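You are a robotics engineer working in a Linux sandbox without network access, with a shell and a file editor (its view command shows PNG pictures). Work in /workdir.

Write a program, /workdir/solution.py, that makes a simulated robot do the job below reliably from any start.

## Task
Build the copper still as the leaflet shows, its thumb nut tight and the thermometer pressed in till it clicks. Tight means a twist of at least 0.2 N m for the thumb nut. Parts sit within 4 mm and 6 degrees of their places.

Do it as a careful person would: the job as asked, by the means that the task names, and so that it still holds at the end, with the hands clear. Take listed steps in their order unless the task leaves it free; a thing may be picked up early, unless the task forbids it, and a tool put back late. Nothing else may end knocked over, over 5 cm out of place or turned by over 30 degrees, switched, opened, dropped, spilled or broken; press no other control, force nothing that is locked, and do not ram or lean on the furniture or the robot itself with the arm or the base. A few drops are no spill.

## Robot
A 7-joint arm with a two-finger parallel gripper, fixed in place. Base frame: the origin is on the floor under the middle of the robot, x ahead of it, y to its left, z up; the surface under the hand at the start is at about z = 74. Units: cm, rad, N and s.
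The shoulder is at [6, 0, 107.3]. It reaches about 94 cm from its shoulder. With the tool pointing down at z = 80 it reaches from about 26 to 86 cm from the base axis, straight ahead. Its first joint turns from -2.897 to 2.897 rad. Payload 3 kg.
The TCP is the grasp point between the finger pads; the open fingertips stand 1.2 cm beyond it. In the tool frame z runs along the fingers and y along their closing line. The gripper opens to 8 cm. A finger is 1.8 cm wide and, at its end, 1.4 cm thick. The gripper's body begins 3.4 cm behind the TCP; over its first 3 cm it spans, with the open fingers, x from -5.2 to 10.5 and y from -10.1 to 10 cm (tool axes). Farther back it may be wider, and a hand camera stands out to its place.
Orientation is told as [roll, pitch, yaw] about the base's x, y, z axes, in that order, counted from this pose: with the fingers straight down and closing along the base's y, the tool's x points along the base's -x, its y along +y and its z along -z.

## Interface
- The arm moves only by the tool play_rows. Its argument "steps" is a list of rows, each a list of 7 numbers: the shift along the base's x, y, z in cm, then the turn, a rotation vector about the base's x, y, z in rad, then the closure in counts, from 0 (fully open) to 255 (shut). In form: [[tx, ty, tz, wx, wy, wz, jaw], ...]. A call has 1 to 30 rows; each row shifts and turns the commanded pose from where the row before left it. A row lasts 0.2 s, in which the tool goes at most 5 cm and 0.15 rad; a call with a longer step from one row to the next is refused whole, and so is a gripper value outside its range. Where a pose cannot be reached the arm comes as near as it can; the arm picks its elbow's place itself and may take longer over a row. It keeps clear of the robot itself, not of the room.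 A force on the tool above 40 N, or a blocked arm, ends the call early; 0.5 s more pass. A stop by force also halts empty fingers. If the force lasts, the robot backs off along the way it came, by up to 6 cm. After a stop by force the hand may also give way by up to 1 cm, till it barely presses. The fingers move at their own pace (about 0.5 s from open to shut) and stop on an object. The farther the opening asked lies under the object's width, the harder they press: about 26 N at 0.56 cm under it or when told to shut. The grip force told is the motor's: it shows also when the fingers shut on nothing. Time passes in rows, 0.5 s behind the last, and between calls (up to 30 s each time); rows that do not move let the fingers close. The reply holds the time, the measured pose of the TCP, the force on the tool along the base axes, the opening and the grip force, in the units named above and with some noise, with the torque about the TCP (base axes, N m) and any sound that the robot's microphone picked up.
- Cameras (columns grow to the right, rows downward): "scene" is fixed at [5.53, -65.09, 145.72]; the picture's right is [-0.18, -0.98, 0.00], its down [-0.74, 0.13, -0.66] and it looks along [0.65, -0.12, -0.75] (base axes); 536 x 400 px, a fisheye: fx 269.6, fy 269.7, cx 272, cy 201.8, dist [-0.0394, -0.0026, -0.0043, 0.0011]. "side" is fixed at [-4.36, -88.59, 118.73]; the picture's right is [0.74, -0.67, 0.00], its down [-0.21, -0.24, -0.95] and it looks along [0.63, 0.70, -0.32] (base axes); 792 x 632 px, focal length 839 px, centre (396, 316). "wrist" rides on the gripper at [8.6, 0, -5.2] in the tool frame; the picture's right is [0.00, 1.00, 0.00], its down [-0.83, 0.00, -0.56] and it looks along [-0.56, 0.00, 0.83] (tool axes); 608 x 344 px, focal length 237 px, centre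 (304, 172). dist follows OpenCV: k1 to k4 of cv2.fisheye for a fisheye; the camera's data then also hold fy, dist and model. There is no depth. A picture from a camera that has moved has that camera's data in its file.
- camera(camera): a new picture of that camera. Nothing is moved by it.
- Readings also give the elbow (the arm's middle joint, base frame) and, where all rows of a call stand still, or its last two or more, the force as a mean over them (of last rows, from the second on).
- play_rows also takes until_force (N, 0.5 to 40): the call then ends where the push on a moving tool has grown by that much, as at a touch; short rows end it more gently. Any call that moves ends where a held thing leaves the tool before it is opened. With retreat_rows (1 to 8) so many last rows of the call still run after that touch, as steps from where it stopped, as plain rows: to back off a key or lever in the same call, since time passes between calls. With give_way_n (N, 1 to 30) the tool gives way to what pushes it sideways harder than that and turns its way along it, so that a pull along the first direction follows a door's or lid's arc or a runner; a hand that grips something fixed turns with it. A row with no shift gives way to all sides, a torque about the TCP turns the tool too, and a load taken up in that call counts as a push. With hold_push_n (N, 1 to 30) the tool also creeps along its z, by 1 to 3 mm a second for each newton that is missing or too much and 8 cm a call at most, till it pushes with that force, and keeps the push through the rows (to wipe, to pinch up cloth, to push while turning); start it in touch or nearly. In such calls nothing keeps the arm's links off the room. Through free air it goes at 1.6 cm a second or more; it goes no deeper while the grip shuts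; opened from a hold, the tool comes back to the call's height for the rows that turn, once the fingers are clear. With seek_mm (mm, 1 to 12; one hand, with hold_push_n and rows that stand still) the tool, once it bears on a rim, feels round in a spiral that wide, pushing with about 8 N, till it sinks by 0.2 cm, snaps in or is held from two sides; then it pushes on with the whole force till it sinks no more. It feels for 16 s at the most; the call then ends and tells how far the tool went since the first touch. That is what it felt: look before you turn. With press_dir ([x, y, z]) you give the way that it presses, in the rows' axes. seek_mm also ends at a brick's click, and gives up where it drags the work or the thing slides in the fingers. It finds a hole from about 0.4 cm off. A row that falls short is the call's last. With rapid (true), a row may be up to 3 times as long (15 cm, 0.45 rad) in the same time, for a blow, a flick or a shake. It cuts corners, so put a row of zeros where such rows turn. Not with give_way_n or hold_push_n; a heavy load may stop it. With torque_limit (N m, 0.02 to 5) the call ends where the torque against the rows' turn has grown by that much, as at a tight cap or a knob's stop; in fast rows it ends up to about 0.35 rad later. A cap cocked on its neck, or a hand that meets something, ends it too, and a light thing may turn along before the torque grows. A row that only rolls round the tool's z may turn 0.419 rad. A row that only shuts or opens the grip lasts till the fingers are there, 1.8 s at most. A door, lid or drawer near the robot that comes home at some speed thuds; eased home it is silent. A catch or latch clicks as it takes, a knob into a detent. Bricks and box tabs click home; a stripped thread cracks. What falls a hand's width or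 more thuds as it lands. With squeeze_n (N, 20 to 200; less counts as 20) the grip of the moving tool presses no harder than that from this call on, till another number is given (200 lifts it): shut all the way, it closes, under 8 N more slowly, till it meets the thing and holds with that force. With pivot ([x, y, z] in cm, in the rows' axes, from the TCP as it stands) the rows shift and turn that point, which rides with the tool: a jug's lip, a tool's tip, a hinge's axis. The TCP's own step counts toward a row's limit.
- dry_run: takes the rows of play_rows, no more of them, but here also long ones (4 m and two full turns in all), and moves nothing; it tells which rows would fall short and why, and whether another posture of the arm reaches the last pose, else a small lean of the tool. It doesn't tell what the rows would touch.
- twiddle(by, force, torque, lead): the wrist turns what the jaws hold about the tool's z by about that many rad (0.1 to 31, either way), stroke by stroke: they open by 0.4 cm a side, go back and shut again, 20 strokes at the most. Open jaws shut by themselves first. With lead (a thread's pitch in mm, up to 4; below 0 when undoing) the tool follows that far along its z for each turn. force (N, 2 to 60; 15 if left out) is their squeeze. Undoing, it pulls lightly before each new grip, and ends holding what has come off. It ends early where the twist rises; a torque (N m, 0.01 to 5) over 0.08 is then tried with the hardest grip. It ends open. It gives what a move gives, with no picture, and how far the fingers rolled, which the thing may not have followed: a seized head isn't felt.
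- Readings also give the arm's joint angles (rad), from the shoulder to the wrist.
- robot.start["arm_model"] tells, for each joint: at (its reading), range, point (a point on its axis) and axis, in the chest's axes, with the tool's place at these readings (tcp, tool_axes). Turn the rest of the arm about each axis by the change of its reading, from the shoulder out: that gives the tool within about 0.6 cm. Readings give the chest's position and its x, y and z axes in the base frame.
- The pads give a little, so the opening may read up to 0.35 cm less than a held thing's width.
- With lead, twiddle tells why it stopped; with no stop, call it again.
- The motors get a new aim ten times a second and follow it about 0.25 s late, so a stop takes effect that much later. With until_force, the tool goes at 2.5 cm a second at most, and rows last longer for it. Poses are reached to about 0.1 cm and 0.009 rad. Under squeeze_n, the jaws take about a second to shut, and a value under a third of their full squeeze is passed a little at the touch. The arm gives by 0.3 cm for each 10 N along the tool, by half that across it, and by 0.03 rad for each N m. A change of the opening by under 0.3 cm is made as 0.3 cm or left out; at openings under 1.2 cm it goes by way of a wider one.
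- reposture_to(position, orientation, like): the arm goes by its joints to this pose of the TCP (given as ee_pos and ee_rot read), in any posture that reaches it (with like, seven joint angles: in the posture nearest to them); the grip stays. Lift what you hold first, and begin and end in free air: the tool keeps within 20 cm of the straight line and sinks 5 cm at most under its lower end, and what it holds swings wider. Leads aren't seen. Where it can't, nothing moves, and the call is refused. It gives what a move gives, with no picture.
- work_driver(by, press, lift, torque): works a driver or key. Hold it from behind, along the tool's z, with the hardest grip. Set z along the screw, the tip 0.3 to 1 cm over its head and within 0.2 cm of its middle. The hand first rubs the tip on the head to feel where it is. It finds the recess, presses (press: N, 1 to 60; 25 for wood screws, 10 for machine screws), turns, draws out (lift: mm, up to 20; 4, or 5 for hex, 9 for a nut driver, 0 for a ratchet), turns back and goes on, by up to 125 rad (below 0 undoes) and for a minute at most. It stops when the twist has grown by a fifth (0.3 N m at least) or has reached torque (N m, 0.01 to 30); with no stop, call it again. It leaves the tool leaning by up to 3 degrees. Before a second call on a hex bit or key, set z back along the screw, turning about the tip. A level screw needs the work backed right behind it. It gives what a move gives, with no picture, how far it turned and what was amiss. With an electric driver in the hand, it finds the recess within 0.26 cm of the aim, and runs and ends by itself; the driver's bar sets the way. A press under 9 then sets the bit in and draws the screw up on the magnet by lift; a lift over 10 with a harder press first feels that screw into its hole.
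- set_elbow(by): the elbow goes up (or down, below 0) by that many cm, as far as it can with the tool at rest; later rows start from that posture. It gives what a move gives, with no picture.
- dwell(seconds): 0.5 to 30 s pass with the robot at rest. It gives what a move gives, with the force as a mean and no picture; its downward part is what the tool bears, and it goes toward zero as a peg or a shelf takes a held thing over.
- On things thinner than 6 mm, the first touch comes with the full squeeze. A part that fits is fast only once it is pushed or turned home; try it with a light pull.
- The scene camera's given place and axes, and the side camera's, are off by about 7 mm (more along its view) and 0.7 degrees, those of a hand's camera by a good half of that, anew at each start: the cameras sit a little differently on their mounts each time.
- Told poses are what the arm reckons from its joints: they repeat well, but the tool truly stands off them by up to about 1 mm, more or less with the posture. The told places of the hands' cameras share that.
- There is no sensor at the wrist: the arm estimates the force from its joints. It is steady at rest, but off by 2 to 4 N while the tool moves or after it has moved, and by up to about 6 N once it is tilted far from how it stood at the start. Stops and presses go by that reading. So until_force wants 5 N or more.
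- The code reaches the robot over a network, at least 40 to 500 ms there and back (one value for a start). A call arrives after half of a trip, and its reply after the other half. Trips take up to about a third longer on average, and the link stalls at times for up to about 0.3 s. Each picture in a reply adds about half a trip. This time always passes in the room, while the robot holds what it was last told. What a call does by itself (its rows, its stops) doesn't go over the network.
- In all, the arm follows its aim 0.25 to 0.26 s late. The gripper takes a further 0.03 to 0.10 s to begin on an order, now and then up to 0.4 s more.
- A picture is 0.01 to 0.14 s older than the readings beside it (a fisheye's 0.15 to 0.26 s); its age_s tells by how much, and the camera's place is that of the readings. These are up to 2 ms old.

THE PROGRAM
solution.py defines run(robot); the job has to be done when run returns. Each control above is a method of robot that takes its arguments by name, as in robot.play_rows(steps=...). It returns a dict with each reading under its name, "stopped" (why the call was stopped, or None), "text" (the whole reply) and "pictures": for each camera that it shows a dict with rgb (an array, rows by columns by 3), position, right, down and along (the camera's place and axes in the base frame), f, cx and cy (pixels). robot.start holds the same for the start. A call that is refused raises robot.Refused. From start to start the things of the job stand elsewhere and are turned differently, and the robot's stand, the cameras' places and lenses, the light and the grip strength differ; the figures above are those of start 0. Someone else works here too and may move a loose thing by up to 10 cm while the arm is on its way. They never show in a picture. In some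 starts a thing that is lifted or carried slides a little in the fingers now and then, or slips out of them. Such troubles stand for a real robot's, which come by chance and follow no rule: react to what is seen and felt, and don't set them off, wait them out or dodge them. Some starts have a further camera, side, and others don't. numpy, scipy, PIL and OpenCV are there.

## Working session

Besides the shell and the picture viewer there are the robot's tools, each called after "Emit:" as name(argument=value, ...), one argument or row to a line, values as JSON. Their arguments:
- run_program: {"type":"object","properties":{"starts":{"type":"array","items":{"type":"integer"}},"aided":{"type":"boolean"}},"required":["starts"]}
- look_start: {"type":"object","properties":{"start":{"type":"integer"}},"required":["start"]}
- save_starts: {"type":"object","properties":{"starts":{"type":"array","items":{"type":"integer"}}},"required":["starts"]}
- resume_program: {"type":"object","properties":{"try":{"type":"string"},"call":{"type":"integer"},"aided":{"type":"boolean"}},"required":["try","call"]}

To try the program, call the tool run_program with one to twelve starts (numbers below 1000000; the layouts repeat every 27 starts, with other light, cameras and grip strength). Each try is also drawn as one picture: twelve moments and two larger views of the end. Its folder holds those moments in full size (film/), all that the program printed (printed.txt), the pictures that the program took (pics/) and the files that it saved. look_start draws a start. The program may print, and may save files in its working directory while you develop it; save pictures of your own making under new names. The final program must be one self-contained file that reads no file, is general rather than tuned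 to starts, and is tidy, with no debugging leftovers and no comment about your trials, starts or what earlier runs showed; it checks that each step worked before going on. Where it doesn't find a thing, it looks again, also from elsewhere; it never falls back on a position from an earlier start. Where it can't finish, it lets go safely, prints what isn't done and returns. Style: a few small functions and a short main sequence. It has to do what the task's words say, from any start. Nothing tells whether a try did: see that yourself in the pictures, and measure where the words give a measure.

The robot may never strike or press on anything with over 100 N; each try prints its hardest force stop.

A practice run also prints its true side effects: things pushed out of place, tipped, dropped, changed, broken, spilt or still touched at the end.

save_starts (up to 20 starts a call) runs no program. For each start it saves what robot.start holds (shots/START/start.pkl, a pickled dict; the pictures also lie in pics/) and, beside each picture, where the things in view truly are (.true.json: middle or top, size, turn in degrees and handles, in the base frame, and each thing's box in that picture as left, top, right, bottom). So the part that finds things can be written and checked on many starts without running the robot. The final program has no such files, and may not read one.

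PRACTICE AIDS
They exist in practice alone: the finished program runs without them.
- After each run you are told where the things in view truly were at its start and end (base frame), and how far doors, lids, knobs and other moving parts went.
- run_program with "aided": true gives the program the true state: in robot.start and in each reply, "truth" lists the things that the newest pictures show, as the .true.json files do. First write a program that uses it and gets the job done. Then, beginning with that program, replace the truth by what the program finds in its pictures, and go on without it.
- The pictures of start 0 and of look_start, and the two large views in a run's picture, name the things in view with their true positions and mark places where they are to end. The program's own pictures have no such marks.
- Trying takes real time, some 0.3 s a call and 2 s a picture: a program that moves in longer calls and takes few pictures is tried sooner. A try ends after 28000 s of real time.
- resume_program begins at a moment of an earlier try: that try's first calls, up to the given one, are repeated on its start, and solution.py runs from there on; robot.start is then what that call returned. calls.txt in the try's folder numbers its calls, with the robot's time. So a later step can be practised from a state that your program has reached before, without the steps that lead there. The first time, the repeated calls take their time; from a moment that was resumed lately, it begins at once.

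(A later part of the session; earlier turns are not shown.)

Emit:
run_program(
  starts=[13,4],
  aided=true,
)

```text
start 13: the program ran to its end; ended at 1570 s after 843 calls; force stops 0; side effects: none; picture: runs/016_start13/film.png
truly, at the start (base frame, cm): spirit burner middle [59.7, 23.3, 75.7], turned 130.0 degrees; stove ring middle [71.8, 7.2, 76.5], turned -75.0 degrees; boiler pot middle [63.0, 33.5, 77.7], turned -85.0 degrees; seal ring middle [35.8, 28.6, 74.7], turned 8.0 degrees; herb column middle [35.2, 19.4, 77.0], turned -169.0 degrees; lavender basket middle [50.5, 49.6, 77.1], turned -60.0 degrees; onion head middle [66.1, 47.0, 77.9], turned 121.0 degrees; receiver bottle middle [39.2, -13.6, 77.9], turned 107.0 degrees; cooler bracket middle [56.4, -30.3, 76.4], turned -98.0 degrees; cooler jacket middle [43.1, -34.7, 79.9], turned 176.0 degrees; cooling coil middle [42.4, -22.3, 80.6], turned -65.0 degrees; swan neck middle [79.9, -10.4, 76.7], turned 52.0 degrees; thumb nut middle [69.1, -41.7, 74.8], turned 166.0 degrees; thermometer middle [55.2, -22.0, 77.7], turned -98.0 degrees; still base middle [51.5, 5.0, 80.6], turned -90.0 degrees; parts board middle [59.7, -24.2, 75.7], turned -98.0 degrees
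truly, at the end (base frame, cm): spirit burner middle [50.2, 12.0, 77.5], turned 130.0 degrees; stove ring middle [50.3, 12.1, 78.3], turned -75.0 degrees; boiler pot middle [50.2, 12.2, 83.9], turned -100.0 degrees; seal ring middle [50.2, 12.3, 87.6], turned -52.0 degrees; herb column middle [50.1, 12.2, 90.1], turned -169.0 degrees; lavender basket middle [50.1, 12.3, 91.8], turned -90.0 degrees; onion head middle [50.1, 12.2, 95.8], turned 91.0 degrees; receiver bottle middle [50.3, -1.9, 79.7], turned -88.0 degrees; cooler bracket middle [53.0, -1.9, 85.7], turned -90.0 degrees; cooler jacket middle [43.1, -34.7, 79.9], turned 176.0 degrees; cooling coil middle [42.4, -22.3, 80.6], turned -65.0 degrees; swan neck middle [79.9, -10.4, 76.7], turned 52.0 degrees; thumb nut middle [54.3, -1.3, 87.4], turned 153.0 degrees; thermometer middle [55.2, -22.0, 77.7], turned -98.0 degrees; still base middle [51.5, 5.0, 80.6], turned -90.0 degrees
truly, parts that move: dial turns from 0 (shut) to 355 (open) degrees: 0 at the start, 0 to 0 on the way, 0 at the end
While trying to find the nut: the nut was not found
While trying to find the nut: the nut was not found
While trying to find the nut: the nut was not found
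While trying to fit the nut: the nut cannot be reached
While trying to fit the nut: the nut cannot be reached
While trying to fit the nut: the nut cannot be reached
While trying to fit the nut: the nut cannot be reached
While trying to fit the nut: the nut cannot be reached
While trying to fit the nut: the nut cannot be reached
While trying to fit the nut: the nut cannot be reached
While trying to fit the nut: the nut cannot be reached
While trying to fit the nut: the nut cannot be reached
Not done: nut, jacket, coil, neck, thermometer

start 4: the program crashed; ended at 150 s after 85 calls; force stops 0; side effects: none; picture: runs/016_start4/film.png
truly, at the start (base frame, cm): spirit burner middle [36.0, 20.2, 75.7], turned -30.0 degrees; stove ring middle [63.6, 30.4, 76.5], turned -17.0 degrees; boiler pot middle [73.0, 14.6, 77.7], turned 176.0 degrees; seal ring middle [40.9, 10.8, 74.7], turned 156.0 degrees; herb column middle [77.1, 31.5, 77.0], turned -128.0 degrees; lavender basket middle [67.7, 49.2, 77.1], turned -16.0 degrees; onion head middle [56.0, 43.8, 77.9], turned 62.0 degrees; receiver bottle middle [54.3, -21.8, 77.9], turned -72.0 degrees; cooler bracket middle [71.9, -31.9, 76.4], turned -97.0 degrees; cooler jacket middle [47.1, -22.7, 79.9], turned -70.0 degrees; cooling coil middle [53.8, -37.8, 80.6], turned -11.0 degrees; swan neck middle [77.5, -5.0, 76.7], turned -147.0 degrees; thumb nut middle [62.1, -30.7, 74.8], turned 168.0 degrees; thermometer middle [70.5, -23.6, 77.7], turned -97.0 degrees
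truly, at the end (base frame, cm): spirit burner middle [55.2, 7.0, 77.5], turned -46.0 degrees; stove ring middle [63.6, 30.4, 76.5], turned -17.0 degrees; boiler pot middle [73.0, 14.6, 77.7], turned 176.0 degrees; seal ring middle [40.9, 10.8, 74.7], turned 156.0 degrees; herb column middle [77.1, 31.5, 77.0], turned -128.0 degrees; lavender basket middle [67.7, 49.2, 77.1], turned -16.0 degrees; onion head middle [56.0, 43.8, 77.9], turned 62.0 degrees; receiver bottle middle [54.3, -21.8, 77.9], turned -72.0 degrees; cooler bracket middle [71.9, -31.9, 76.4], turned -97.0 degrees; cooler jacket middle [47.1, -22.7, 79.9], turned -70.0 degrees; cooling coil middle [53.8, -37.8, 80.6], turned -11.0 degrees; swan neck middle [77.5, -5.0, 76.7], turned -147.0 degrees; thumb nut middle [62.1, -30.7, 74.8], turned 168.0 degrees; thermometer middle [70.5, -23.6, 77.7], turned -97.0 degrees; still base middle [56.5, 0.0, 80.6], turned -90.0 degrees; parts board middle [75.1, -25.8, 75.7], turned -97.0 degrees
truly, parts that move: dial turns from 0 (shut) to 355 (open) degrees: 0 at the start, 0 to 0 on the way, 0 at the end
un
    build(bench)
    ~~~~~^^^^^^^
  File "solution.py", line 1443, in build
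    while undone(bench):
          ~~~~~~^^^^^^^
  File "solution.py", line 1428, in undone
    if not seated(name, bench.places) or name in SECURING and name not in bench.secured]
           ~~~~~~^^^^^^^^^^^^^^^^^^^^
  File "solution.py", line 1122, in seated
    error = inverse(seat_of(name, places)) @ places[name]
                    ~~~~~~~^^^^^^^^^^^^^^
  File "solution.py", line 904, in seat_of
    part, yaw = KIT[name], yaw_of(places["base"])
                                  ~~~~~~^^^^^^^^
KeyError: 'base'

Traceback (most recent call last):
  File "solution.py", line 1536, in run
    say('END',undone(_B[0]));_pickle.dump(_LOG,open('log.pkl','wb'))
              ~~~~~~^^^^^^^
  File "solution.py", line 1428, in undone
    if not seated(name, bench.places) or name in SECURING and name not in bench.secured]
           ~~~~~~^^^^^^^^^^^^^^^^^^^^
  File "solution.py", line 1122, in seated
    error = inverse(seat_of(name, places)) @ places[name]
                    ~~~~~~~^^^^^^^^^^^^^^
  File "solution.py", line 904, in seat_of
    part, yaw = KIT[name], yaw_of(places["base"])
                                  ~~~~~~^^^^^^^^
KeyError: 'base'
```

```bash
cd /workdir && wc -l src/*.py dev/*.py && cat src/a_geom.py src/b_kit.py
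```

```text
   257 src/a_geom.py
   102 src/b_kit.py
   276 src/c_view.py
   345 src/d_plan.py
    60 src/e_arm.py
   182 src/f_bench.py
   243 src/g_job.py
     7 dev/base.py
    21 dev/calbase.py
    15 dev/calbase2.py
    23 dev/cols.py
    10 dev/crops.py
    36 dev/data.py
    21 dev/fit2.py
    28 dev/fit3.py
    26 dev/fit4.py
    11 dev/fit5.py
    20 dev/fitparts.py
    21 dev/handchk.py
    71 dev/lib0.py
     5 dev/mk.py
    15 dev/mont.py
    40 dev/parts0.py
    17 dev/planview.py
    27 dev/plot.py
    33 dev/rect.py
     9 dev/rep.py
    49 dev/sfit.py
    52 dev/sfit2.py
     6 dev/show.py
    11 dev/spy.py
     9 dev/t_base.py
    13 dev/t_bias.py
    15 dev/t_block.py
     8 dev/t_cal.py
    28 dev/t_close.py
    25 dev/t_lying.py
    11 dev/t_out.py
    16 dev/t_parts.py
    38 dev/t_plan.py
    18 dev/tab.py
    64 dev/trace.py
     7 dev/truth.py
    52 dev/view0.py
    54 dev/x1.py
    71 dev/x2.py
    29 dev/x3.py
  2497 total
"""Builds the copper still as its leaflet shows. Lengths are in cm, angles in rad, forces in N."""
from collections import Counter
from dataclasses import dataclass
from functools import cache, cached_property
from itertools import product

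import cv2
import numpy as np
from scipy import ndimage
from scipy.linalg import block_diag
from scipy.sparse import coo_matrix, csgraph
from scipy.spatial import Delaunay, cKDTree
from scipy.spatial.transform import Rotation

UP = np.array([0.0, 0.0, 1.0])


# ------------------------------------------------------------------ geometry

def unit(v):
    v = np.asarray(v, float)
    return v / (np.linalg.norm(v, axis=-1, keepdims=True) + 1e-12)


def rot(vector):
    return cv2.Rodrigues(np.asarray(vector, float))[0]


def rotvec(matrix):
    return Rotation.from_matrix(matrix).as_rotvec()


def pose(position=(0, 0, 0), turn=(0, 0, 0)):
    """A 4 x 4 pose from a position and a rotation (vector or matrix)."""
    result = np.eye(4)
    result[:3, :3] = turn if np.ndim(turn) == 2 else rot(turn)
    result[:3, 3] = position
    return result


def poses(positions, turns):
    """An array of poses from arrays of positions and rotation vectors."""
    result = np.tile(np.eye(4), (len(turns), 1, 1))
    result[:, :3, :3], result[:, :3, 3] = Rotation.from_rotvec(turns).as_matrix(), positions
    return result


def inverse(frame):
    return pose(-frame[:3, :3].T @ frame[:3, 3], frame[:3, :3].T)


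def carry(frame, points):
    return np.asarray(points, float) @ frame[:3, :3].T + frame[:3, 3]


def carry_all(frames, points):
    frames = np.float32(frames)
    return np.float32(points) @ frames[:, :3, :3].transpose(0, 2, 1) + frames[:, None, :3, 3]


def shifted(frame, by):
    return pose(frame[:3, 3] + by, frame[:3, :3])


def turned(frame, vector, about=None):
    """The pose turned by a rotation vector (base axes) about a point, by default its origin."""
    about = frame[:3, 3] if about is None else np.asarray(about)
    return pose(about, vector) @ shifted(frame, -about)


def apart(a, b, lever=10):
    """How far two poses are apart, a turn counting as on a lever."""
    return np.linalg.norm(a[:3, 3] - b[:3, 3]) + lever * np.linalg.norm(rotvec(a[:3, :3] @ b[:3, :3].T))


def yaw_of(frame):
    return np.arctan2(frame[..., 1, 0], frame[..., 0, 0])


def tilt_of(frame):
    return np.arccos(np.clip(frame[..., 2, 2], -1, 1))


def heading(angle):
    return np.stack([np.cos(angle), np.sin(angle), np.zeros_like(angle)], -1)


def wrapped(angle):
    return (angle + np.pi) % (2 * np.pi) - np.pi


def grid(*axes):
    return np.stack(np.meshgrid(*axes, indexing="ij"), -1).reshape(-1, len(axes))


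def along(a, b, spacing):
    """Evenly spread points between a and b, without the ends."""
    a, b = np.asarray(a, float), np.asarray(b, float)
    count = max(1, int(round(np.linalg.norm(b - a) / spacing)))
    return a + (np.arange(count)[:, None] + 0.5) / count * (b - a)


# ------------------------------------------------------------------ solids
# Each solid tells its signed distance from points, and its edges (points, tangents) for an eye.

class Lathe:
    """A closed (radius, height) outline, anticlockwise, turned about an upright axis.
    A third number marks a corner that shows as a circle."""
    CELL = 0.04

    def __init__(self, outline, at=(0, 0)):
        self.at = np.array([*at, 0.0])
        self.marked = [len(corner) > 2 for corner in outline]
        self.outline = np.array([corner[:2] for corner in outline], float)
        radius, (low, high) = self.outline[:, 0].max(), np.sort(self.outline[:, 1])[[0, -1]]
        self.bounds = self.at + [[-radius, -radius, low], [radius, radius, high]]
        self.origin = np.array([0, low - 1])
        filled = np.zeros((int((high - low + 2) / self.CELL), int((radius + 1) / self.CELL)), np.uint8)
        cv2.fillPoly(filled, [np.int32(np.round((self.outline - self.origin) / self.CELL * 16))], 1, shift=4)
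        inside, outside = (ndimage.distance_transform_edt(cells) for cells in (filled, 1 - filled))
        self.field = (outside - inside + filled) * self.CELL

    def distance(self, points):
        points = points - self.at
        cell = np.stack([points[..., 2] - self.origin[1], np.hypot(points[..., 0], points[..., 1])], -1) / self.CELL
        index = np.clip(np.rint(cell), 0, np.array(self.field.shape) - 1).astype(int)
        near, beyond = self.field[index[..., 0], index[..., 1]], np.abs(cell - index) * self.CELL
        return near + np.where(near > 0.5, np.hypot(beyond[..., 0], beyond[..., 1]), 0)

    def edges(self, eye, spacing):
        eye = eye - self.at
        reach, bearing = np.hypot(eye[0], eye[1]) + 1e-6, np.arctan2(eye[1], eye[0])
        corners = self.outline
        steps = np.roll(corners, -1, 0) - corners
        normals = unit(steps[:, ::-1] * [1, -1])
        level = normals[:, 0] * corners[:, 0] + normals[:, 1] * (corners[:, 1] - eye[2])
        for i, (radius, height) in enumerate(corners):
            if radius > 0:
                angles = along([0], [2 * np.pi], min(0.4, spacing / radius))[:, 0]
                facing = [normals[k, 0] * reach * np.cos(angles) > level[k] for k in (i - 1, i)]
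                angles = bearing + angles[self.marked[i] | (facing[0] != facing[1])]
                yield self.at + radius * heading(angles) + height * UP, heading(angles + np.pi / 2)
            if abs(level[i]) < normals[i, 0] * reach:
                for sign in (-1, 1):
                    plane = np.stack([heading(bearing + sign * np.arccos(level[i] / normals[i, 0] / reach)), UP])
                    points = along(corners[i], corners[i] + steps[i], spacing) @ plane
                    yield self.at + points, np.tile(unit(steps[i]) @ plane, (len(points), 1))


class Block:
    """A box between two corners; its lowest edges are left out where they lie in shadow."""

    def __init__(self, low, high, foot=False):
        self.foot, self.bounds = foot, np.array([low, high], float)

    def distance(self, points):
        beyond = np.maximum(self.bounds[0] - points, points - self.bounds[1])
        return np.linalg.norm(np.maximum(beyond, 0), axis=-1) + np.minimum(beyond.max(-1), 0)

    def edges(self, eye, spacing):
        for axis, corner in product(range(3), product((0, 1), repeat=3)):
            if corner[axis] == 0 and (axis == 2 or corner[2] or self.foot):
                start = self.bounds[corner, range(3)]
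                step = np.eye(3)[axis] * (self.bounds[1] - self.bounds[0])
                points = along(start, start + step, spacing)
                yield points, np.tile(unit(step), (len(points), 1))


class Pipe:
    """A round tube along a path."""

    def __init__(self, radius, path):
        self.radius, self.path = radius, np.array(path, float)
        self.bounds = np.array([self.path.min(0) - radius, self.path.max(0) + radius])

    def distance(self, points):
        gaps = []
        for a, b in zip(self.path, self.path[1:]):
            share = np.clip((points - a) @ (b - a) / np.sum((b - a) ** 2), 0, 1)
            gaps.append(np.linalg.norm(points - a - share[..., None] * (b - a), axis=-1))
        return np.min(gaps, 0) - self.radius

    def edges(self, eye, spacing):
        for a, b in zip(self.path, self.path[1:]):
            points = along(a, b, spacing)
            side = self.radius * unit(np.cross(b - a, eye - a))
            yield np.vstack([points + side, points - side]), np.tile(unit(b - a), (2 * len(points), 1))


class Shape:
    """A rigid thing made of solids, the most telling one first, with the rims (x, y, z, radius) of its holes.
    Only the first hole is wide enough to count as room."""

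    def __init__(self, *solids, rims=(), spacing=0.25):
        self.solids, self.rims, self.spacing = solids, rims, spacing
        corners = np.vstack([solid.bounds for solid in solids])
        self.bounds = np.array([corners.min(0), corners.max(0)])
        self.middle = self.bounds.mean(0)
        self.radius = np.linalg.norm(self.bounds[1] - self.middle)
        self.aspects = {}

    @cached_property
    def cloud(self):
        """Points spread over the surface."""
        step = 2.2 * self.spacing
        points = grid(*(np.arange(low - step / 2, high + step, step) for low, high in self.bounds.T))
        points = points[np.abs(self.distance(points) - 0.3 * step) < 0.6 * step]
        slope = unit(np.stack([self.distance(points + e) - self.distance(points - e) for e in 0.1 * np.eye(3)], 1))
        return np.float32(points - slope * self.distance(points)[:, None])

    @cached_property
    def probes(self):
        """A dozen points far apart on the first solid, at which colours are sampled."""
        points = self.cloud[self.solids[0].distance(self.cloud) < 0.1]
        chosen = [points[0]]
        for _ in range(12):
            chosen.append(points[np.linalg.norm(points[:, None] - chosen, axis=-1).min(1).argmax()])
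        return np.array(chosen[1:])

    def distance(self, points):
        distance = np.min([solid.distance(points) for solid in self.solids], 0)
        for x, y, _, radius in self.rims[:1]:
            distance = np.maximum(distance, radius - np.hypot(points[..., 0] - x, points[..., 1] - y))
        return distance

    def hides(self, points, eye, depth=-0.02):
        """Whether the way from each point to the eye leads through this shape."""
        rays = unit(eye - points)
        nearest = np.sum((self.middle - points) * rays, 1)
        close = np.linalg.norm(points + rays * nearest[:, None] - self.middle, axis=1) < self.radius
        active, gone = np.flatnonzero(close), np.maximum(nearest - self.radius, 0.08)
        end = np.minimum(nearest + self.radius, np.linalg.norm(eye - points, axis=1))
        hidden = np.zeros(len(points), bool)
        while len(active):
            gap = self.distance(points[active] + rays[active] * gone[active, None])
            hidden[active] = gap < depth
            gone[active] += np.maximum(0.7 * (gap - depth), 0.1)
            active = active[~hidden[active] & (gone[active] < end[active])]
        return hidden

    def edges(self, eye):
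        """Points and tangents of the edges that show from the eye, all in the shape's own axes."""
        found = [edge for solid in self.solids for edge in solid.edges(eye, self.spacing)]
        for *centre, radius in self.rims:
            angles = along([0], [2 * np.pi], min(0.4, self.spacing / radius))[:, 0]
            found.append((centre + radius * heading(angles), heading(angles + np.pi / 2)))
        points, tangents = (np.vstack(column) for column in zip(*found))
        shown = ~self.hides(points, eye)
        return points[shown], tangents[shown]

    def aspect(self, way):
        """A thinned set of edges as seen from afar along a direction given in whole numbers."""
        if way not in self.aspects:
            points, tangents = self.edges(self.middle + 30 * unit(way))
            chosen = np.linspace(0, len(points) - 1, int(30 + 4 * self.radius)).astype(int)
            self.aspects[way] = np.float32([points[chosen], points[chosen] + 0.1 * tangents[chosen]])
        return self.aspects[way]


# ------------------------------------------------------------------ the kit

TABLE = 74.0
WALL = 45.0     # room behind the middle of the still's base


@dataclass
class Part:
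    """A part's shape (origin under its foot) and its seat in the axes of what it sits on."""
    shape: Shape
    colours: str
    on: str = None
    seat: tuple = (0, 0, 0)
    depth: float = 0.0      # how far it goes down into or over its seat
    grips: tuple = ()       # x, y, z, width, turn of the jaws about z, and a cost
    round: bool = True
    proud: float = 0.35     # how high over its seat it may stop when it is set in


def spigot(x):
    return Lathe([(0, 0), (.4, 0), (.6, .4), (.6, 1.1), (1.03, 1.1), (1.03, 1.65), (0, 1.65)], (x, 0))


KIT = {
    "base": Part(Shape(
        Block([-14, -7.5, 0], [14, 7.5, 1.72]), Block([5.93, 2.67, 1.7], [8.07, 6.74, 11.22]),
        Lathe([(2.13, 1.72), (3.64, 1.72), (3.64, 2.22, 1), (2.13, 2.22, 1)], (-7, -1.2)),
        Lathe([(1.7, 1.72), (2.29, 1.72), (2.29, 2.77, 1), (1.7, 2.77, 1)], (7, -1.2)),
        Lathe([(0, 11.2), (.29, 11.2), (.29, 13.12), (0, 13.12)], (7, 3.8)),
        Lathe([(0, 11.2), (.23, 11.2), (.23, 12.32), (0, 12.32)], (7, 6)), spacing=0.3), "dark", round=False),
    "board": Part(Shape(
        Block([-10.5, -7.5, 0], [10.5, 7.5, .8]), Block([-10, -6.75, .8], [0, -.75, 3.4]),
        Block([-9.4, 2.8, .8], [9.4, 6.35, 2.75]), Block([3.4, -6.85, .8], [9.6, -6.1, 2]),
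        Block([3.4, 1.2, .8], [9.6, 1.9, 2]),
        rims=[(-7.2, -3.75, 3.4, 1.68), (-7, 4.55, 2.75, .6), (7, 4.55, 2.75, .6)], spacing=0.3), "wood", round=False),
    "leaflet": Part(Shape(
        Block([10.6, 2.4, 0], [19.7, 7.3, .02]), Block([-21, .35, -.3], [21, 30.8, 0]), spacing=0.6),
        "dark", round=False),
    "burner": Part(Shape(Lathe([
        (0, 0), (1.8, 0), (1.96, .15), (1.96, 2.1), (1.8, 2.33), (.83, 2.62), (.83, 2.87, 1), (.39, 2.9), (.39, 3.35),
        (.28, 3.35), (.28, 3.72), (0, 3.72)])),
        "brass", "base", (-7, -1.2, 1.8), 0.5, [(0, 0, 2.05, 3.95, 0, 0)]),
    "stove": Part(Shape(
        Lathe([(3.38, 3.9), (4.24, 3.88), (4.15, 5), (3.4, 4.94)]),
        Lathe([(3.9, 0), (4.18, 0), (4.24, 1.22), (3.77, 1.21)])),
        "dark", "base", (-7, -1.2, 1.8), 3.5, [(0, 3.8, 4.6, .85, 0, 0)]),
    "pot": Part(Shape(Lathe([
        (0, 0), (3.23, 0), (4.39, 1), (4.83, 2), (4.94, 3), (4.72, 4), (3.93, 5), (3.06, 5.8), (2.38, 6.2),
        (2.44, 7.1), (2.81, 7.24), (2.88, 7.5, 1), (2.07, 7.5, 1), (2.05, 1), (0, 1)])),
        "copper", "stove", (0, 0, 4.4), 0.6, [(0, 0, 7.5, 5.7, 0, 0)]),
    "seal": Part(Shape(Lathe([(1.84, 0), (2, 0), (2, .9), (2.83, .9), (2.83, 1.4, 1), (1.79, 1.38, 1)])),
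        "pale", "pot", (0, 0, 6.7), 0.8, [(0, 2.3, 1.75, 1.05, 0, 0)], proud=0.45),
    "column": Part(Shape(Lathe([
        (1.4, 0), (1.65, 0), (1.65, 1), (2.56, 1.2), (2.61, 5.5), (2.77, 5.53), (2.78, 5.96), (2.37, 6, 1),
        (2.3, 1.4), (1.4, 1.2)])),
        "copper", "seal", (0, 0, .2), 1.2, [(0, 0, 5.6, 5.55, 0, 0), (0, 0, 3.5, 5.2, 0, 1)], proud=0.6),
    "basket": Part(Shape(
        Lathe([(0, 2.6), (2.07, 2.6), (2.07, 2.95, 1), (0, 2.9)]),
        Lathe([(0, 0), (2.18, 0), (2.2, 2.8), (.3, 2.8), (.3, 4.85), (.68, 4.85), (.68, 6.2), (0, 6.2)])),
        "purple pale", "column", (0, 0, 1.6), 4.4, [(0, 0, 6, 1.35, 0, 0), (0, 0, 2.4, 4.35, 0, 1)]),
    "head": Part(Shape(Lathe([
        (0, 0), (2.08, 0), (2.22, .9), (2.77, 1.2), (3.5, 2.1), (3.66, 2.9), (3.37, 3.8), (2.42, 4.8), (1.25, 5.6),
        (1.08, 6), (1.09, 7.8, 1), (.73, 7.8, 1), (.65, 6), (0, 6)])),
        "copper", "column", (0, 0, 4.8), 3.0, [(0, 0, 7.2, 2.15, 0, 0)]),
    "bottle": Part(Shape(Lathe([
        (0, 0), (1.33, 0), (1.54, .2), (1.59, 5.16), (1.33, 5.83), (.98, 6.2), (.87, 7.9), (.63, 7.9, 1), (0, 7.6)])),
        "amber", "base", (7, -1.2, 1.8), 1.1, [(0, 0, 7.5, 1.8, 0, 0), (0, 0, 4.2, 3.15, 0, 1)]),
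    "bracket": Part(Shape(Block([-2.4, -5.4, 0], [2.4, 5.4, .8], True),
                          rims=[(0, -2.75, .8, 1.65), (0, 2.25, .8, .32), (0, 4.45, .8, .32)]),
        "pale", "base", (7, 1.55, 11.3), 1.8,
        [*((0, y, .85, 4.8, np.pi / 2, abs(y) / 4) for y in (-2.4, 0, 1.4, 2.6, 4)), (0, -4.77, .85, 1.25, 0, 12)], False),
    "nut": Part(Shape(Lathe([(.3, 0), (.8, 0), (.8, .4), (1.33, .4), (1.33, 1.6, 1), (.3, 1.6, 1)])),
        "brass", "base", (7, 3.8, 12.1), 1.1, [(0, 0, 1.55, 2.65, 0, 0)], proud=0.85),
    "jacket": Part(Shape(Lathe([
        (0, 0), (.35, 0), (.35, 1.4), (1.6, 1.4), (1.6, 2.4), (2.76, 2.29), (2.79, 11.3), (2.92, 11.4),
        (2.92, 11.77), (2.57, 11.8, 1), (2.5, 2.8), (0, 2.8)])),
        "copper", "bracket", (0, -2.75, -1.4), 2.2, [(0, 0, 11.4, 5.85, 0, 0), (0, 0, 8, 5.55, 0, 1)]),
    "coil": Part(Shape(
        Lathe([(0, 0), (2.25, 0), (2.4, .35), (2.18, .5), (2.18, 7.3), (0, 7.3)]),
        Lathe([(2.14, 7.9), (2.41, 7.9), (2.41, 8.4), (2.14, 8.4)]),
        Lathe([(0, 11.15), (1.07, 11.15), (1.1, 13.1), (.85, 13.1), (.65, 12.98, 1), (.6, 11.5), (0, 11.5)])),
        "copper brass", "jacket", (0, 0, 2.7), 9.1, [(0, 0, 12.3, 2.15, 0, 0), (0, 0, 5, 4.4, 0, 1)]),
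    "neck": Part(Shape(
        Pipe(.55, [(-7, 0, 2.9), (-4, 0, 4.4), (4.4, 0, 4.4), (6.2, 0, 4.1), (6.9, 0, 3.3), (7, 0, 1.6)]),
        Lathe([(0, 1.65), (.78, 1.65), (.78, 5.4, 1), (.33, 5.4, 1), (.3, 4), (0, 4)], (-7, 0)),
        spigot(-7), spigot(7)),
        "copper brass", "head", (7, 0, 6.5), 1.3,
        [*((x, 0, 4.4, 1.1, 0, x * x / 8) for x in (-3.3, 0, 2.5, 5)), (7, 0, 1.2, 2.06, np.pi / 2, 12),
         *((-7, 0, 5, 1.56, turn, 6) for turn in (-0.5, 0, 0.5))], False),
    "thermometer": Part(Shape(Lathe([(0, 0), (.25, 0), (.25, 1.8), (1.58, 1.8), (1.57, 3, 1), (0, 3)])),
        "pale", "neck", (-7, 0, 4.2), 1.2, [(0, 0, 2.9, 3.15, 0, 0)], proud=0.85),
}
STEPS = [name for name, part in KIT.items() if part.on]
ON_BOARD = {"bracket": (6.5, -2.4, 2), "thermometer": (-1.6, -4.8, 2.2), "jacket": (-7.2, -3.75, 1.1),
            "neck": (0, 4.55, 1.65)}
SET_DOWN = {"jacket": [89], "thermometer": [53], "bracket": [0], "neck": [0, 94, -94]}    # tilts in degrees
SEAT_PLAY = {"bracket": (0.6, 0.25), "nut": (1.0, 0.15), "thermometer": (1.1, 0.15)}    # height and lean while loose
NUT_TWIST = 0.3
FEELING = [np.zeros(3), *(radius * heading(np.radians(angle)) for radius, angles in (
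    (0.2, (0, 180, 90, 270)), (0.35, (45, 225, 135, 315))) for angle in angles)]
```

```bash
cd /workdir && cat src/c_view.py
```

```text
# ------------------------------------------------------------------ pictures

COLOURS = {  # ranges of log(red / green), log(green / blue) and log(brightness), the table counting as white
    "copper": [(.33, 1.5), (.15, .9), (-2.5, 1)], "brass": [(.03, .32), (.45, 1.5), (-1.5, 1)],
    "wood": [(.1, .3), (.18, .45), (-1.6, .5)], "amber": [(.12, .7), (.05, .45), (-2, -.3)],
    "purple": [(0, .3), (-.8, -.15), (-2, 0)], "dark": [(-.1, .08), (-.15, .05), (-3, -.55)],
    "pale": [(-.06, .08), (-.08, .08), (-.8, 1)]}


@dataclass
class Optics:
    """What all pictures share: the table's colour, and how the camera truly sits against its told pose."""
    white: np.ndarray
    mount: np.ndarray


class View:
    """A picture from the wrist camera."""

    def __init__(self, picture, tool, opening, optics):
        self.tool, self.opening, self.optics = tool, opening, optics
        self.image = cv2.GaussianBlur(np.float32(picture["rgb"]), (0, 0), 0.5)
        axes = Rotation.from_matrix(np.column_stack([picture[key] for key in ("right", "down", "along")]))
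        self.told = pose(picture["position"], axes.as_matrix())
        self.focal, self.centre = picture["f"], np.float32([picture["cx"], picture["cy"]]) - 0.5

    @property
    def camera(self):
        return self.told @ pose(self.optics.mount[:3], self.optics.mount[3:])

    def pixels(self, local):
        return self.centre + self.focal * local[..., :2] / np.maximum(local[..., 2:], 0.5)

    def project(self, points):
        return self.pixels(carry(inverse(self.camera), points))

    @staticmethod
    def lookup(layer, pixels):
        x, y = (np.clip(pixels[..., k] + 0.5, 0, layer.shape[1 - k] - 1).astype(np.int32) for k in (0, 1))
        return layer[y, x]

    @cached_property
    def hand(self):
        boxes = fingers(self.opening + 0.3) + np.float32([[-.15, 0, 0], [.15, .15, .2]])
        return Shape(*(Block(*np.sort(box * [1, side, 1], 0)) for box in boxes for side in (1, -1)))

    @cached_property
    def clear(self):
        """1 where neither the fingers nor the picture's border are in the way."""
        mask = np.pad(np.ones(np.array(self.image.shape[:2]) - 4, np.uint8), 2)
        for block in self.hand.solids:
            corners = self.project(carry(self.tool, grid(*block.bounds.T)))
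            cv2.fillConvexPoly(mask, cv2.convexHull(np.int32(corners)), 0)
        return cv2.erode(mask, np.ones((3, 3)))

    @cached_property
    def grain(self):
        """The edges as complex numbers: up to 1 in size, at twice the angle of the edge's normal."""
        level = np.log(self.image + 30)
        slopes = cv2.Sobel(level, -1, 1, 0, scale=1 / 8) + 1j * cv2.Sobel(level, -1, 0, 1, scale=1 / 8)
        tensor = ndimage.gaussian_filter((slopes ** 2).mean(-1), 1.0)
        return np.complex64(tensor / (np.abs(tensor) + 0.015 ** 2))

    def likeness(self, colours):
        """1 at and next to the pixels that have one of these colours; pale counts only near an edge."""
        red, green, blue = level = np.log((self.image + 8) / (self.optics.white + 8)).transpose(2, 0, 1)
        features, found = np.dstack([red - green, green - blue, level.max(0)]), 0
        for colour in colours.split():
            mask = cv2.inRange(features, *np.transpose(COLOURS[colour])) > 0
            if colour == "pale":
                mask &= ndimage.maximum_filter(np.abs(self.grain), 9) > 0.7
            found = found | mask
        return ndimage.maximum_filter(np.uint8(found), 5) * self.clear

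    def outline(self, name, place, others):
        """The part's edge points that show, with their pixels and their normals in the picture."""
        eye = self.camera[:3, 3]
        points, tangents = KIT[name].shape.edges(carry(inverse(place), eye))
        points, tangents = carry(place, points), tangents @ place[:3, :3].T
        pixels = self.project(points)
        steps = self.project(points + 0.01 * tangents) - pixels
        shown = np.all(np.abs(pixels - self.centre) < self.centre - 3, 1)
        shown &= np.abs(np.sum(unit(points - eye) * tangents, 1)) < 0.95
        for shape, frame in [(self.hand, self.tool), *((KIT[other].shape, frame) for other, frame in others.items())]:
            back = inverse(frame)
            shown[shown] = ~shape.hides(carry(back, points[shown]), carry(back, eye))
        return points[shown], pixels[shown], unit(steps[shown])[:, ::-1] * [1, -1]

    def match(self, pixels, normals, reach):
        """For each point the offset along its normal to the likeliest edge within reach, and that edge's contrast."""
        offsets = np.arange(-reach - 1, reach + 1.01, 0.25)
        lines = pixels[:, None] + offsets[:, None] * normals[:, None]
        profiles = np.mean([cv2.remap(self.image, np.float32(lines + k * normals[:, None, ::-1] * [1, -1]), None,
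                                      cv2.INTER_CUBIC, borderMode=cv2.BORDER_REPLICATE) for k in (-1, 0, 1)], 0)
        steps = np.linalg.norm(profiles[:, 4:] - profiles[:, :-4], axis=-1)
        before, here, after, offsets = steps[:, :-2], steps[:, 1:-1], steps[:, 2:], offsets[3:-3]
        contrast = (here > before) * (here >= after) * here / (profiles[:, 3:-3].mean(-1) + 30)
        best = np.arange(len(pixels)), np.argmax(np.minimum(contrast, 0.6) * np.exp(-1.4 * (offsets / reach) ** 2), 1)
        finer = 0.125 * (before - after)[best] / np.minimum((before - 2 * here + after)[best], -1e-6)
        return offsets[best[1]] + np.clip(finer, -0.25, 0.25), contrast[best]


# ------------------------------------------------------------------ finding things

LEVEL = np.diag([1, 1, 0, 0, 0, .1])
FREE = np.diag([1, 1, .5, .1, .1, .1])
MOUNT = np.diag([.7, .7, .7, .01, .01, .01])


def fit(name, place, views, others, slack, reaches=(.6, .5, .4, .3, .2, .15), mount_slack=np.zeros((6, 6))):
    """Draws a part's edges onto the pictures' edges, looking for them within each reach (cm) in turn. The columns
    of slack are the shifts and turns that it may make. With mount slack the camera's seat is fitted too."""
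    start, optics = place, views[0].optics
    middle, spread = carry(place, KIT[name].shape.middle), block_diag(slack, mount_slack)
    state, mount = np.zeros(12), optics.mount
    for reach in reaches:
        normal, right = np.eye(12), -state
        for view in views:
            points, pixels, normals = view.outline(name, place, others)
            if len(points) < 5:
                continue
            local = carry(inverse(view.camera), points)
            width = max(1.5, reach * view.focal / local[:, 2].mean())
            offsets, contrast = view.match(pixels, normals, width)
            pull = np.c_[normals, -np.sum(normals * local[:, :2], 1) / local[:, 2]] * view.focal / local[:, 2:]
            push = pull @ view.camera[:3, :3].T
            rows = np.c_[push, np.cross(points - middle, push), -pull, -np.cross(local, pull)] @ spread
            weights = np.minimum(contrast / 0.12, 1) ** 2 / (1 + (offsets / (0.35 * width)) ** 2) ** 2
            weights *= 0.08 / np.maximum(0.5, 0.05 * view.focal / local[:, 2]) ** 2
            normal += rows.T @ (rows * weights[:, None])
            right += rows.T @ (weights * offsets)
        state = state + np.linalg.solve(normal, right)
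        change = spread @ state
        place, optics.mount = shifted(turned(start, change[3:6], middle), change[:3]), mount + change[6:]
    return place


def support(name, place, views, others):
    """The share of a part's edges that the pictures bear out, and the length of edge (cm) they could show."""
    shape, votes = KIT[name].shape, [np.zeros(0)]
    for view in views:
        points, pixels, normals = view.outline(name, place, others)
        if len(points):
            width = max(1.0, 0.1 * view.focal / np.linalg.norm(points.mean(0) - view.camera[:3, 3]))
            offsets, contrast = view.match(pixels, normals, 1.5 * width)
            aligned = (view.lookup(view.grain, pixels) * (normals @ [1, -1j]) ** 2).real
            votes.append((np.abs(offsets) < width) * np.clip(contrast / 0.04, 0, 1) * np.clip(2 * aligned, 0, 1))
    votes = np.concatenate(votes)
    return votes.sum() / (len(votes) + 5), len(votes) * shape.spacing


def edge_scores(shape, frames, views):
    """A quick measure, for many poses at once, of how well the edges agree."""
    total, count = np.zeros(len(frames)), np.zeros(len(frames))
    for view in views:
        local, grain = np.float32(inverse(view.camera) @ frames), view.grain * view.clear
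        middles = local[:, :3, :3] @ np.float32(shape.middle) + local[:, :3, 3]
        ahead = np.flatnonzero(np.all(np.abs(middles[:, :2]) < middles[:, 2:] * view.centre / view.focal
                                      + shape.radius, 1))
        ways = np.rint(-4 * unit((middles[ahead, None] @ local[ahead, :3, :3])[:, 0])).astype(int)
        keys = ways @ [81, 9, 1]
        for key, first in zip(*np.unique(keys, return_index=True)):
            group = ahead[keys == key]
            starts, ends = (view.pixels(carry_all(local[group], points)) for points in shape.aspect(tuple(ways[first])))
            tangents = (ends - starts) @ np.complex64([1, -1j])
            total[group] -= (view.lookup(grain, starts) * tangents / (tangents.conj() + 1e-6)).real.mean(1)
            count[group] += view.lookup(view.clear, starts).mean(1)
    return total / (count + 0.3)


def best_fit(name, frames, views, others, slack=None, tries=4):
    """Fits the most promising of many poses, and gives the best one's support and pose.
    Unless a slack is given, a pose keeps its height and tilt where changing them gains nothing."""
    shape, found = KIT[name].shape, [(0.0, None)]
    scores = edge_scores(shape, frames, views)
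    marks = frames[:, :3, :3] @ (shape.middle + np.array([[0, 0, 0], [0, 0, 2], [3, 0, 0]])).T + frames[:, :3, 3:]
    marks = marks[..., :3 - KIT[name].round]
    while tries and len(frames) and scores.max() > 0.1:
        index = scores.argmax()
        scores[np.abs(marks - marks[index]).max((1, 2)) < 0.45] = 0
        if slack is None and overlaps(name, frames[index], others):
            continue
        tries -= 1
        for freedom in [slack] if slack is not None else [LEVEL, FREE]:
            place = fit(name, frames[index], views, others, freedom)
            found.append((support(name, place, views, others)[0] - 0.04 * (freedom is FREE), place))
    return max(found, key=lambda entry: entry[0])


def nearby(name, place, slack, *ranges):
    """Poses round a place: a grid over the columns of a slack, with a range of multiples for each."""
    middle = carry(place, KIT[name].shape.middle)
    changes = grid(*ranges) @ slack.T
    return poses(middle + changes[:, :3], changes[:, 3:]) @ shifted(place, -middle)


def span(extent, step):
    return np.arange(-round(extent / step), round(extent / step) + 1) * step


def refine(name, place, views, others, extent=0.8):
    """Support and pose of a part that still rests as it did, near its known place."""
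    turns = [0] if KIT[name].round and tilt_of(place) < 0.2 else span(extent, 0.2)
    frames = nearby(name, place, LEVEL, span(extent, 0.2), span(extent, 0.2), [0], [0], [0], turns)
    return best_fit(name, frames, views, others, LEVEL, 2)


def in_hand(name, load, view, others):
    """Support and pose, in the tool's axes, of a held part. A slide or a swing between the pads is believed only
    if it explains the picture clearly better."""
    axes, place = block_diag(view.tool[:3, :3], view.tool[:3, :3]), view.tool @ load
    slide, swing = axes * [.1, .05, .1, 0, 0, 0], axes * [.1, .05, .1, .01, .02, .02]
    still, shifts = fit(name, place, [view], others, slide, (.3, .2, .15)), span(12, 1.5)
    found = [(support(name, still, [view], others)[0], still)]
    for slack, turns in ((slide, [0]), (swing, span(16, 2))):
        found.append(best_fit(name, nearby(name, place, slack, shifts, [0], shifts, [0], turns, [0]),
                              [view], others, slack))
    strength, place = found[np.argmax([entry[0] for entry in found] - np.array([0, 0.08, 0.2]))]
    return strength, inverse(view.tool) @ place


def overlaps(name, place, others):
    """Whether a part at this place would stand in another thing."""
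    shape = KIT[name].shape
    for other, frame in others.items():
        solid, relative = KIT[other].shape, inverse(frame) @ place
        if solid.distance(carry(relative, shape.middle)) < shape.radius:
            if np.mean(solid.distance(carry(relative, shape.cloud[::2])) < -0.25) > 0.12:
                return True
    return False


def resting(name, tilts, turns=None):
    """The ways a part may rest with these tilts about its x, each turned all round, its middle over the origin."""
    shape, frames = KIT[name].shape, []
    for tilt in tilts:
        lying = pose(turn=(tilt, 0, 0))
        lying[:3, 3] = -np.r_[carry(lying, shape.middle)[:2], carry(lying, shape.cloud)[:, 2].min()]
        lever = shape.radius * (abs(np.sin(tilt)) if KIT[name].round else 1)
        yaws = np.linspace(0, 2 * np.pi, turns or int(6.5 * lever) + 1, endpoint=False)
        frames += [pose(turn=yaw * UP) @ lying for yaw in yaws]
    return np.array(frames)


def ground(points, places):
    """The height of what lies under these points: the table, or the plate of the base or the board."""
    height = np.full(len(points), TABLE)
    for name in {"base", "board"} & set(places):
        low, high = KIT[name].shape.solids[0].bounds
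        local = carry(inverse(places[name]), points)[:, :2]
        height[np.all((local > low[:2]) & (local < high[:2]), 1)] += high[2]
    return height


def candidates(name, frames, views, others, centre, reach, cell=0.5):
    """Those of the resting poses, moved to any spot within reach of a centre, that have the part's colours."""
    part = KIT[name]
    probes = np.rint(carry_all(frames, part.shape.probes) / cell)
    margin, steps = int(np.abs(probes[..., :2]).max()), int(reach / cell)
    axis = cell * np.arange(-steps - margin, steps + margin + 1)
    points = grid(centre[0] + axis, centre[1] + axis, [TABLE])
    points[:, 2] = ground(points, others)
    maps, layers = [view.likeness(part.colours) for view in views], {}
    for level in np.unique(probes[..., 2]):
        pixels = [view.project(points + cell * level * UP) for view in views]
        alike = sum(view.lookup(layer, at) for view, layer, at in zip(views, maps, pixels))
        shown = sum(view.lookup(view.clear, at) for view, at in zip(views, pixels))
        layers[level] = np.float32((alike + 0.05) / (shown + 0.1)).reshape(len(axis), -1)
    spots, found = points.reshape(len(axis), -1, 3)[margin:-margin, margin:-margin], []
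    for frame, offsets in zip(frames, probes.astype(int) + [margin, margin, 0]):
        share = np.mean([layers[z][x:x + len(spots), y:y + len(spots)] for x, y, z in offsets], 0)
        found.append(np.tile(frame, (np.sum(share > 0.68), 1, 1)))
        found[-1][:, :3, 3] += spots[share > 0.68]
    return np.concatenate(found)
```

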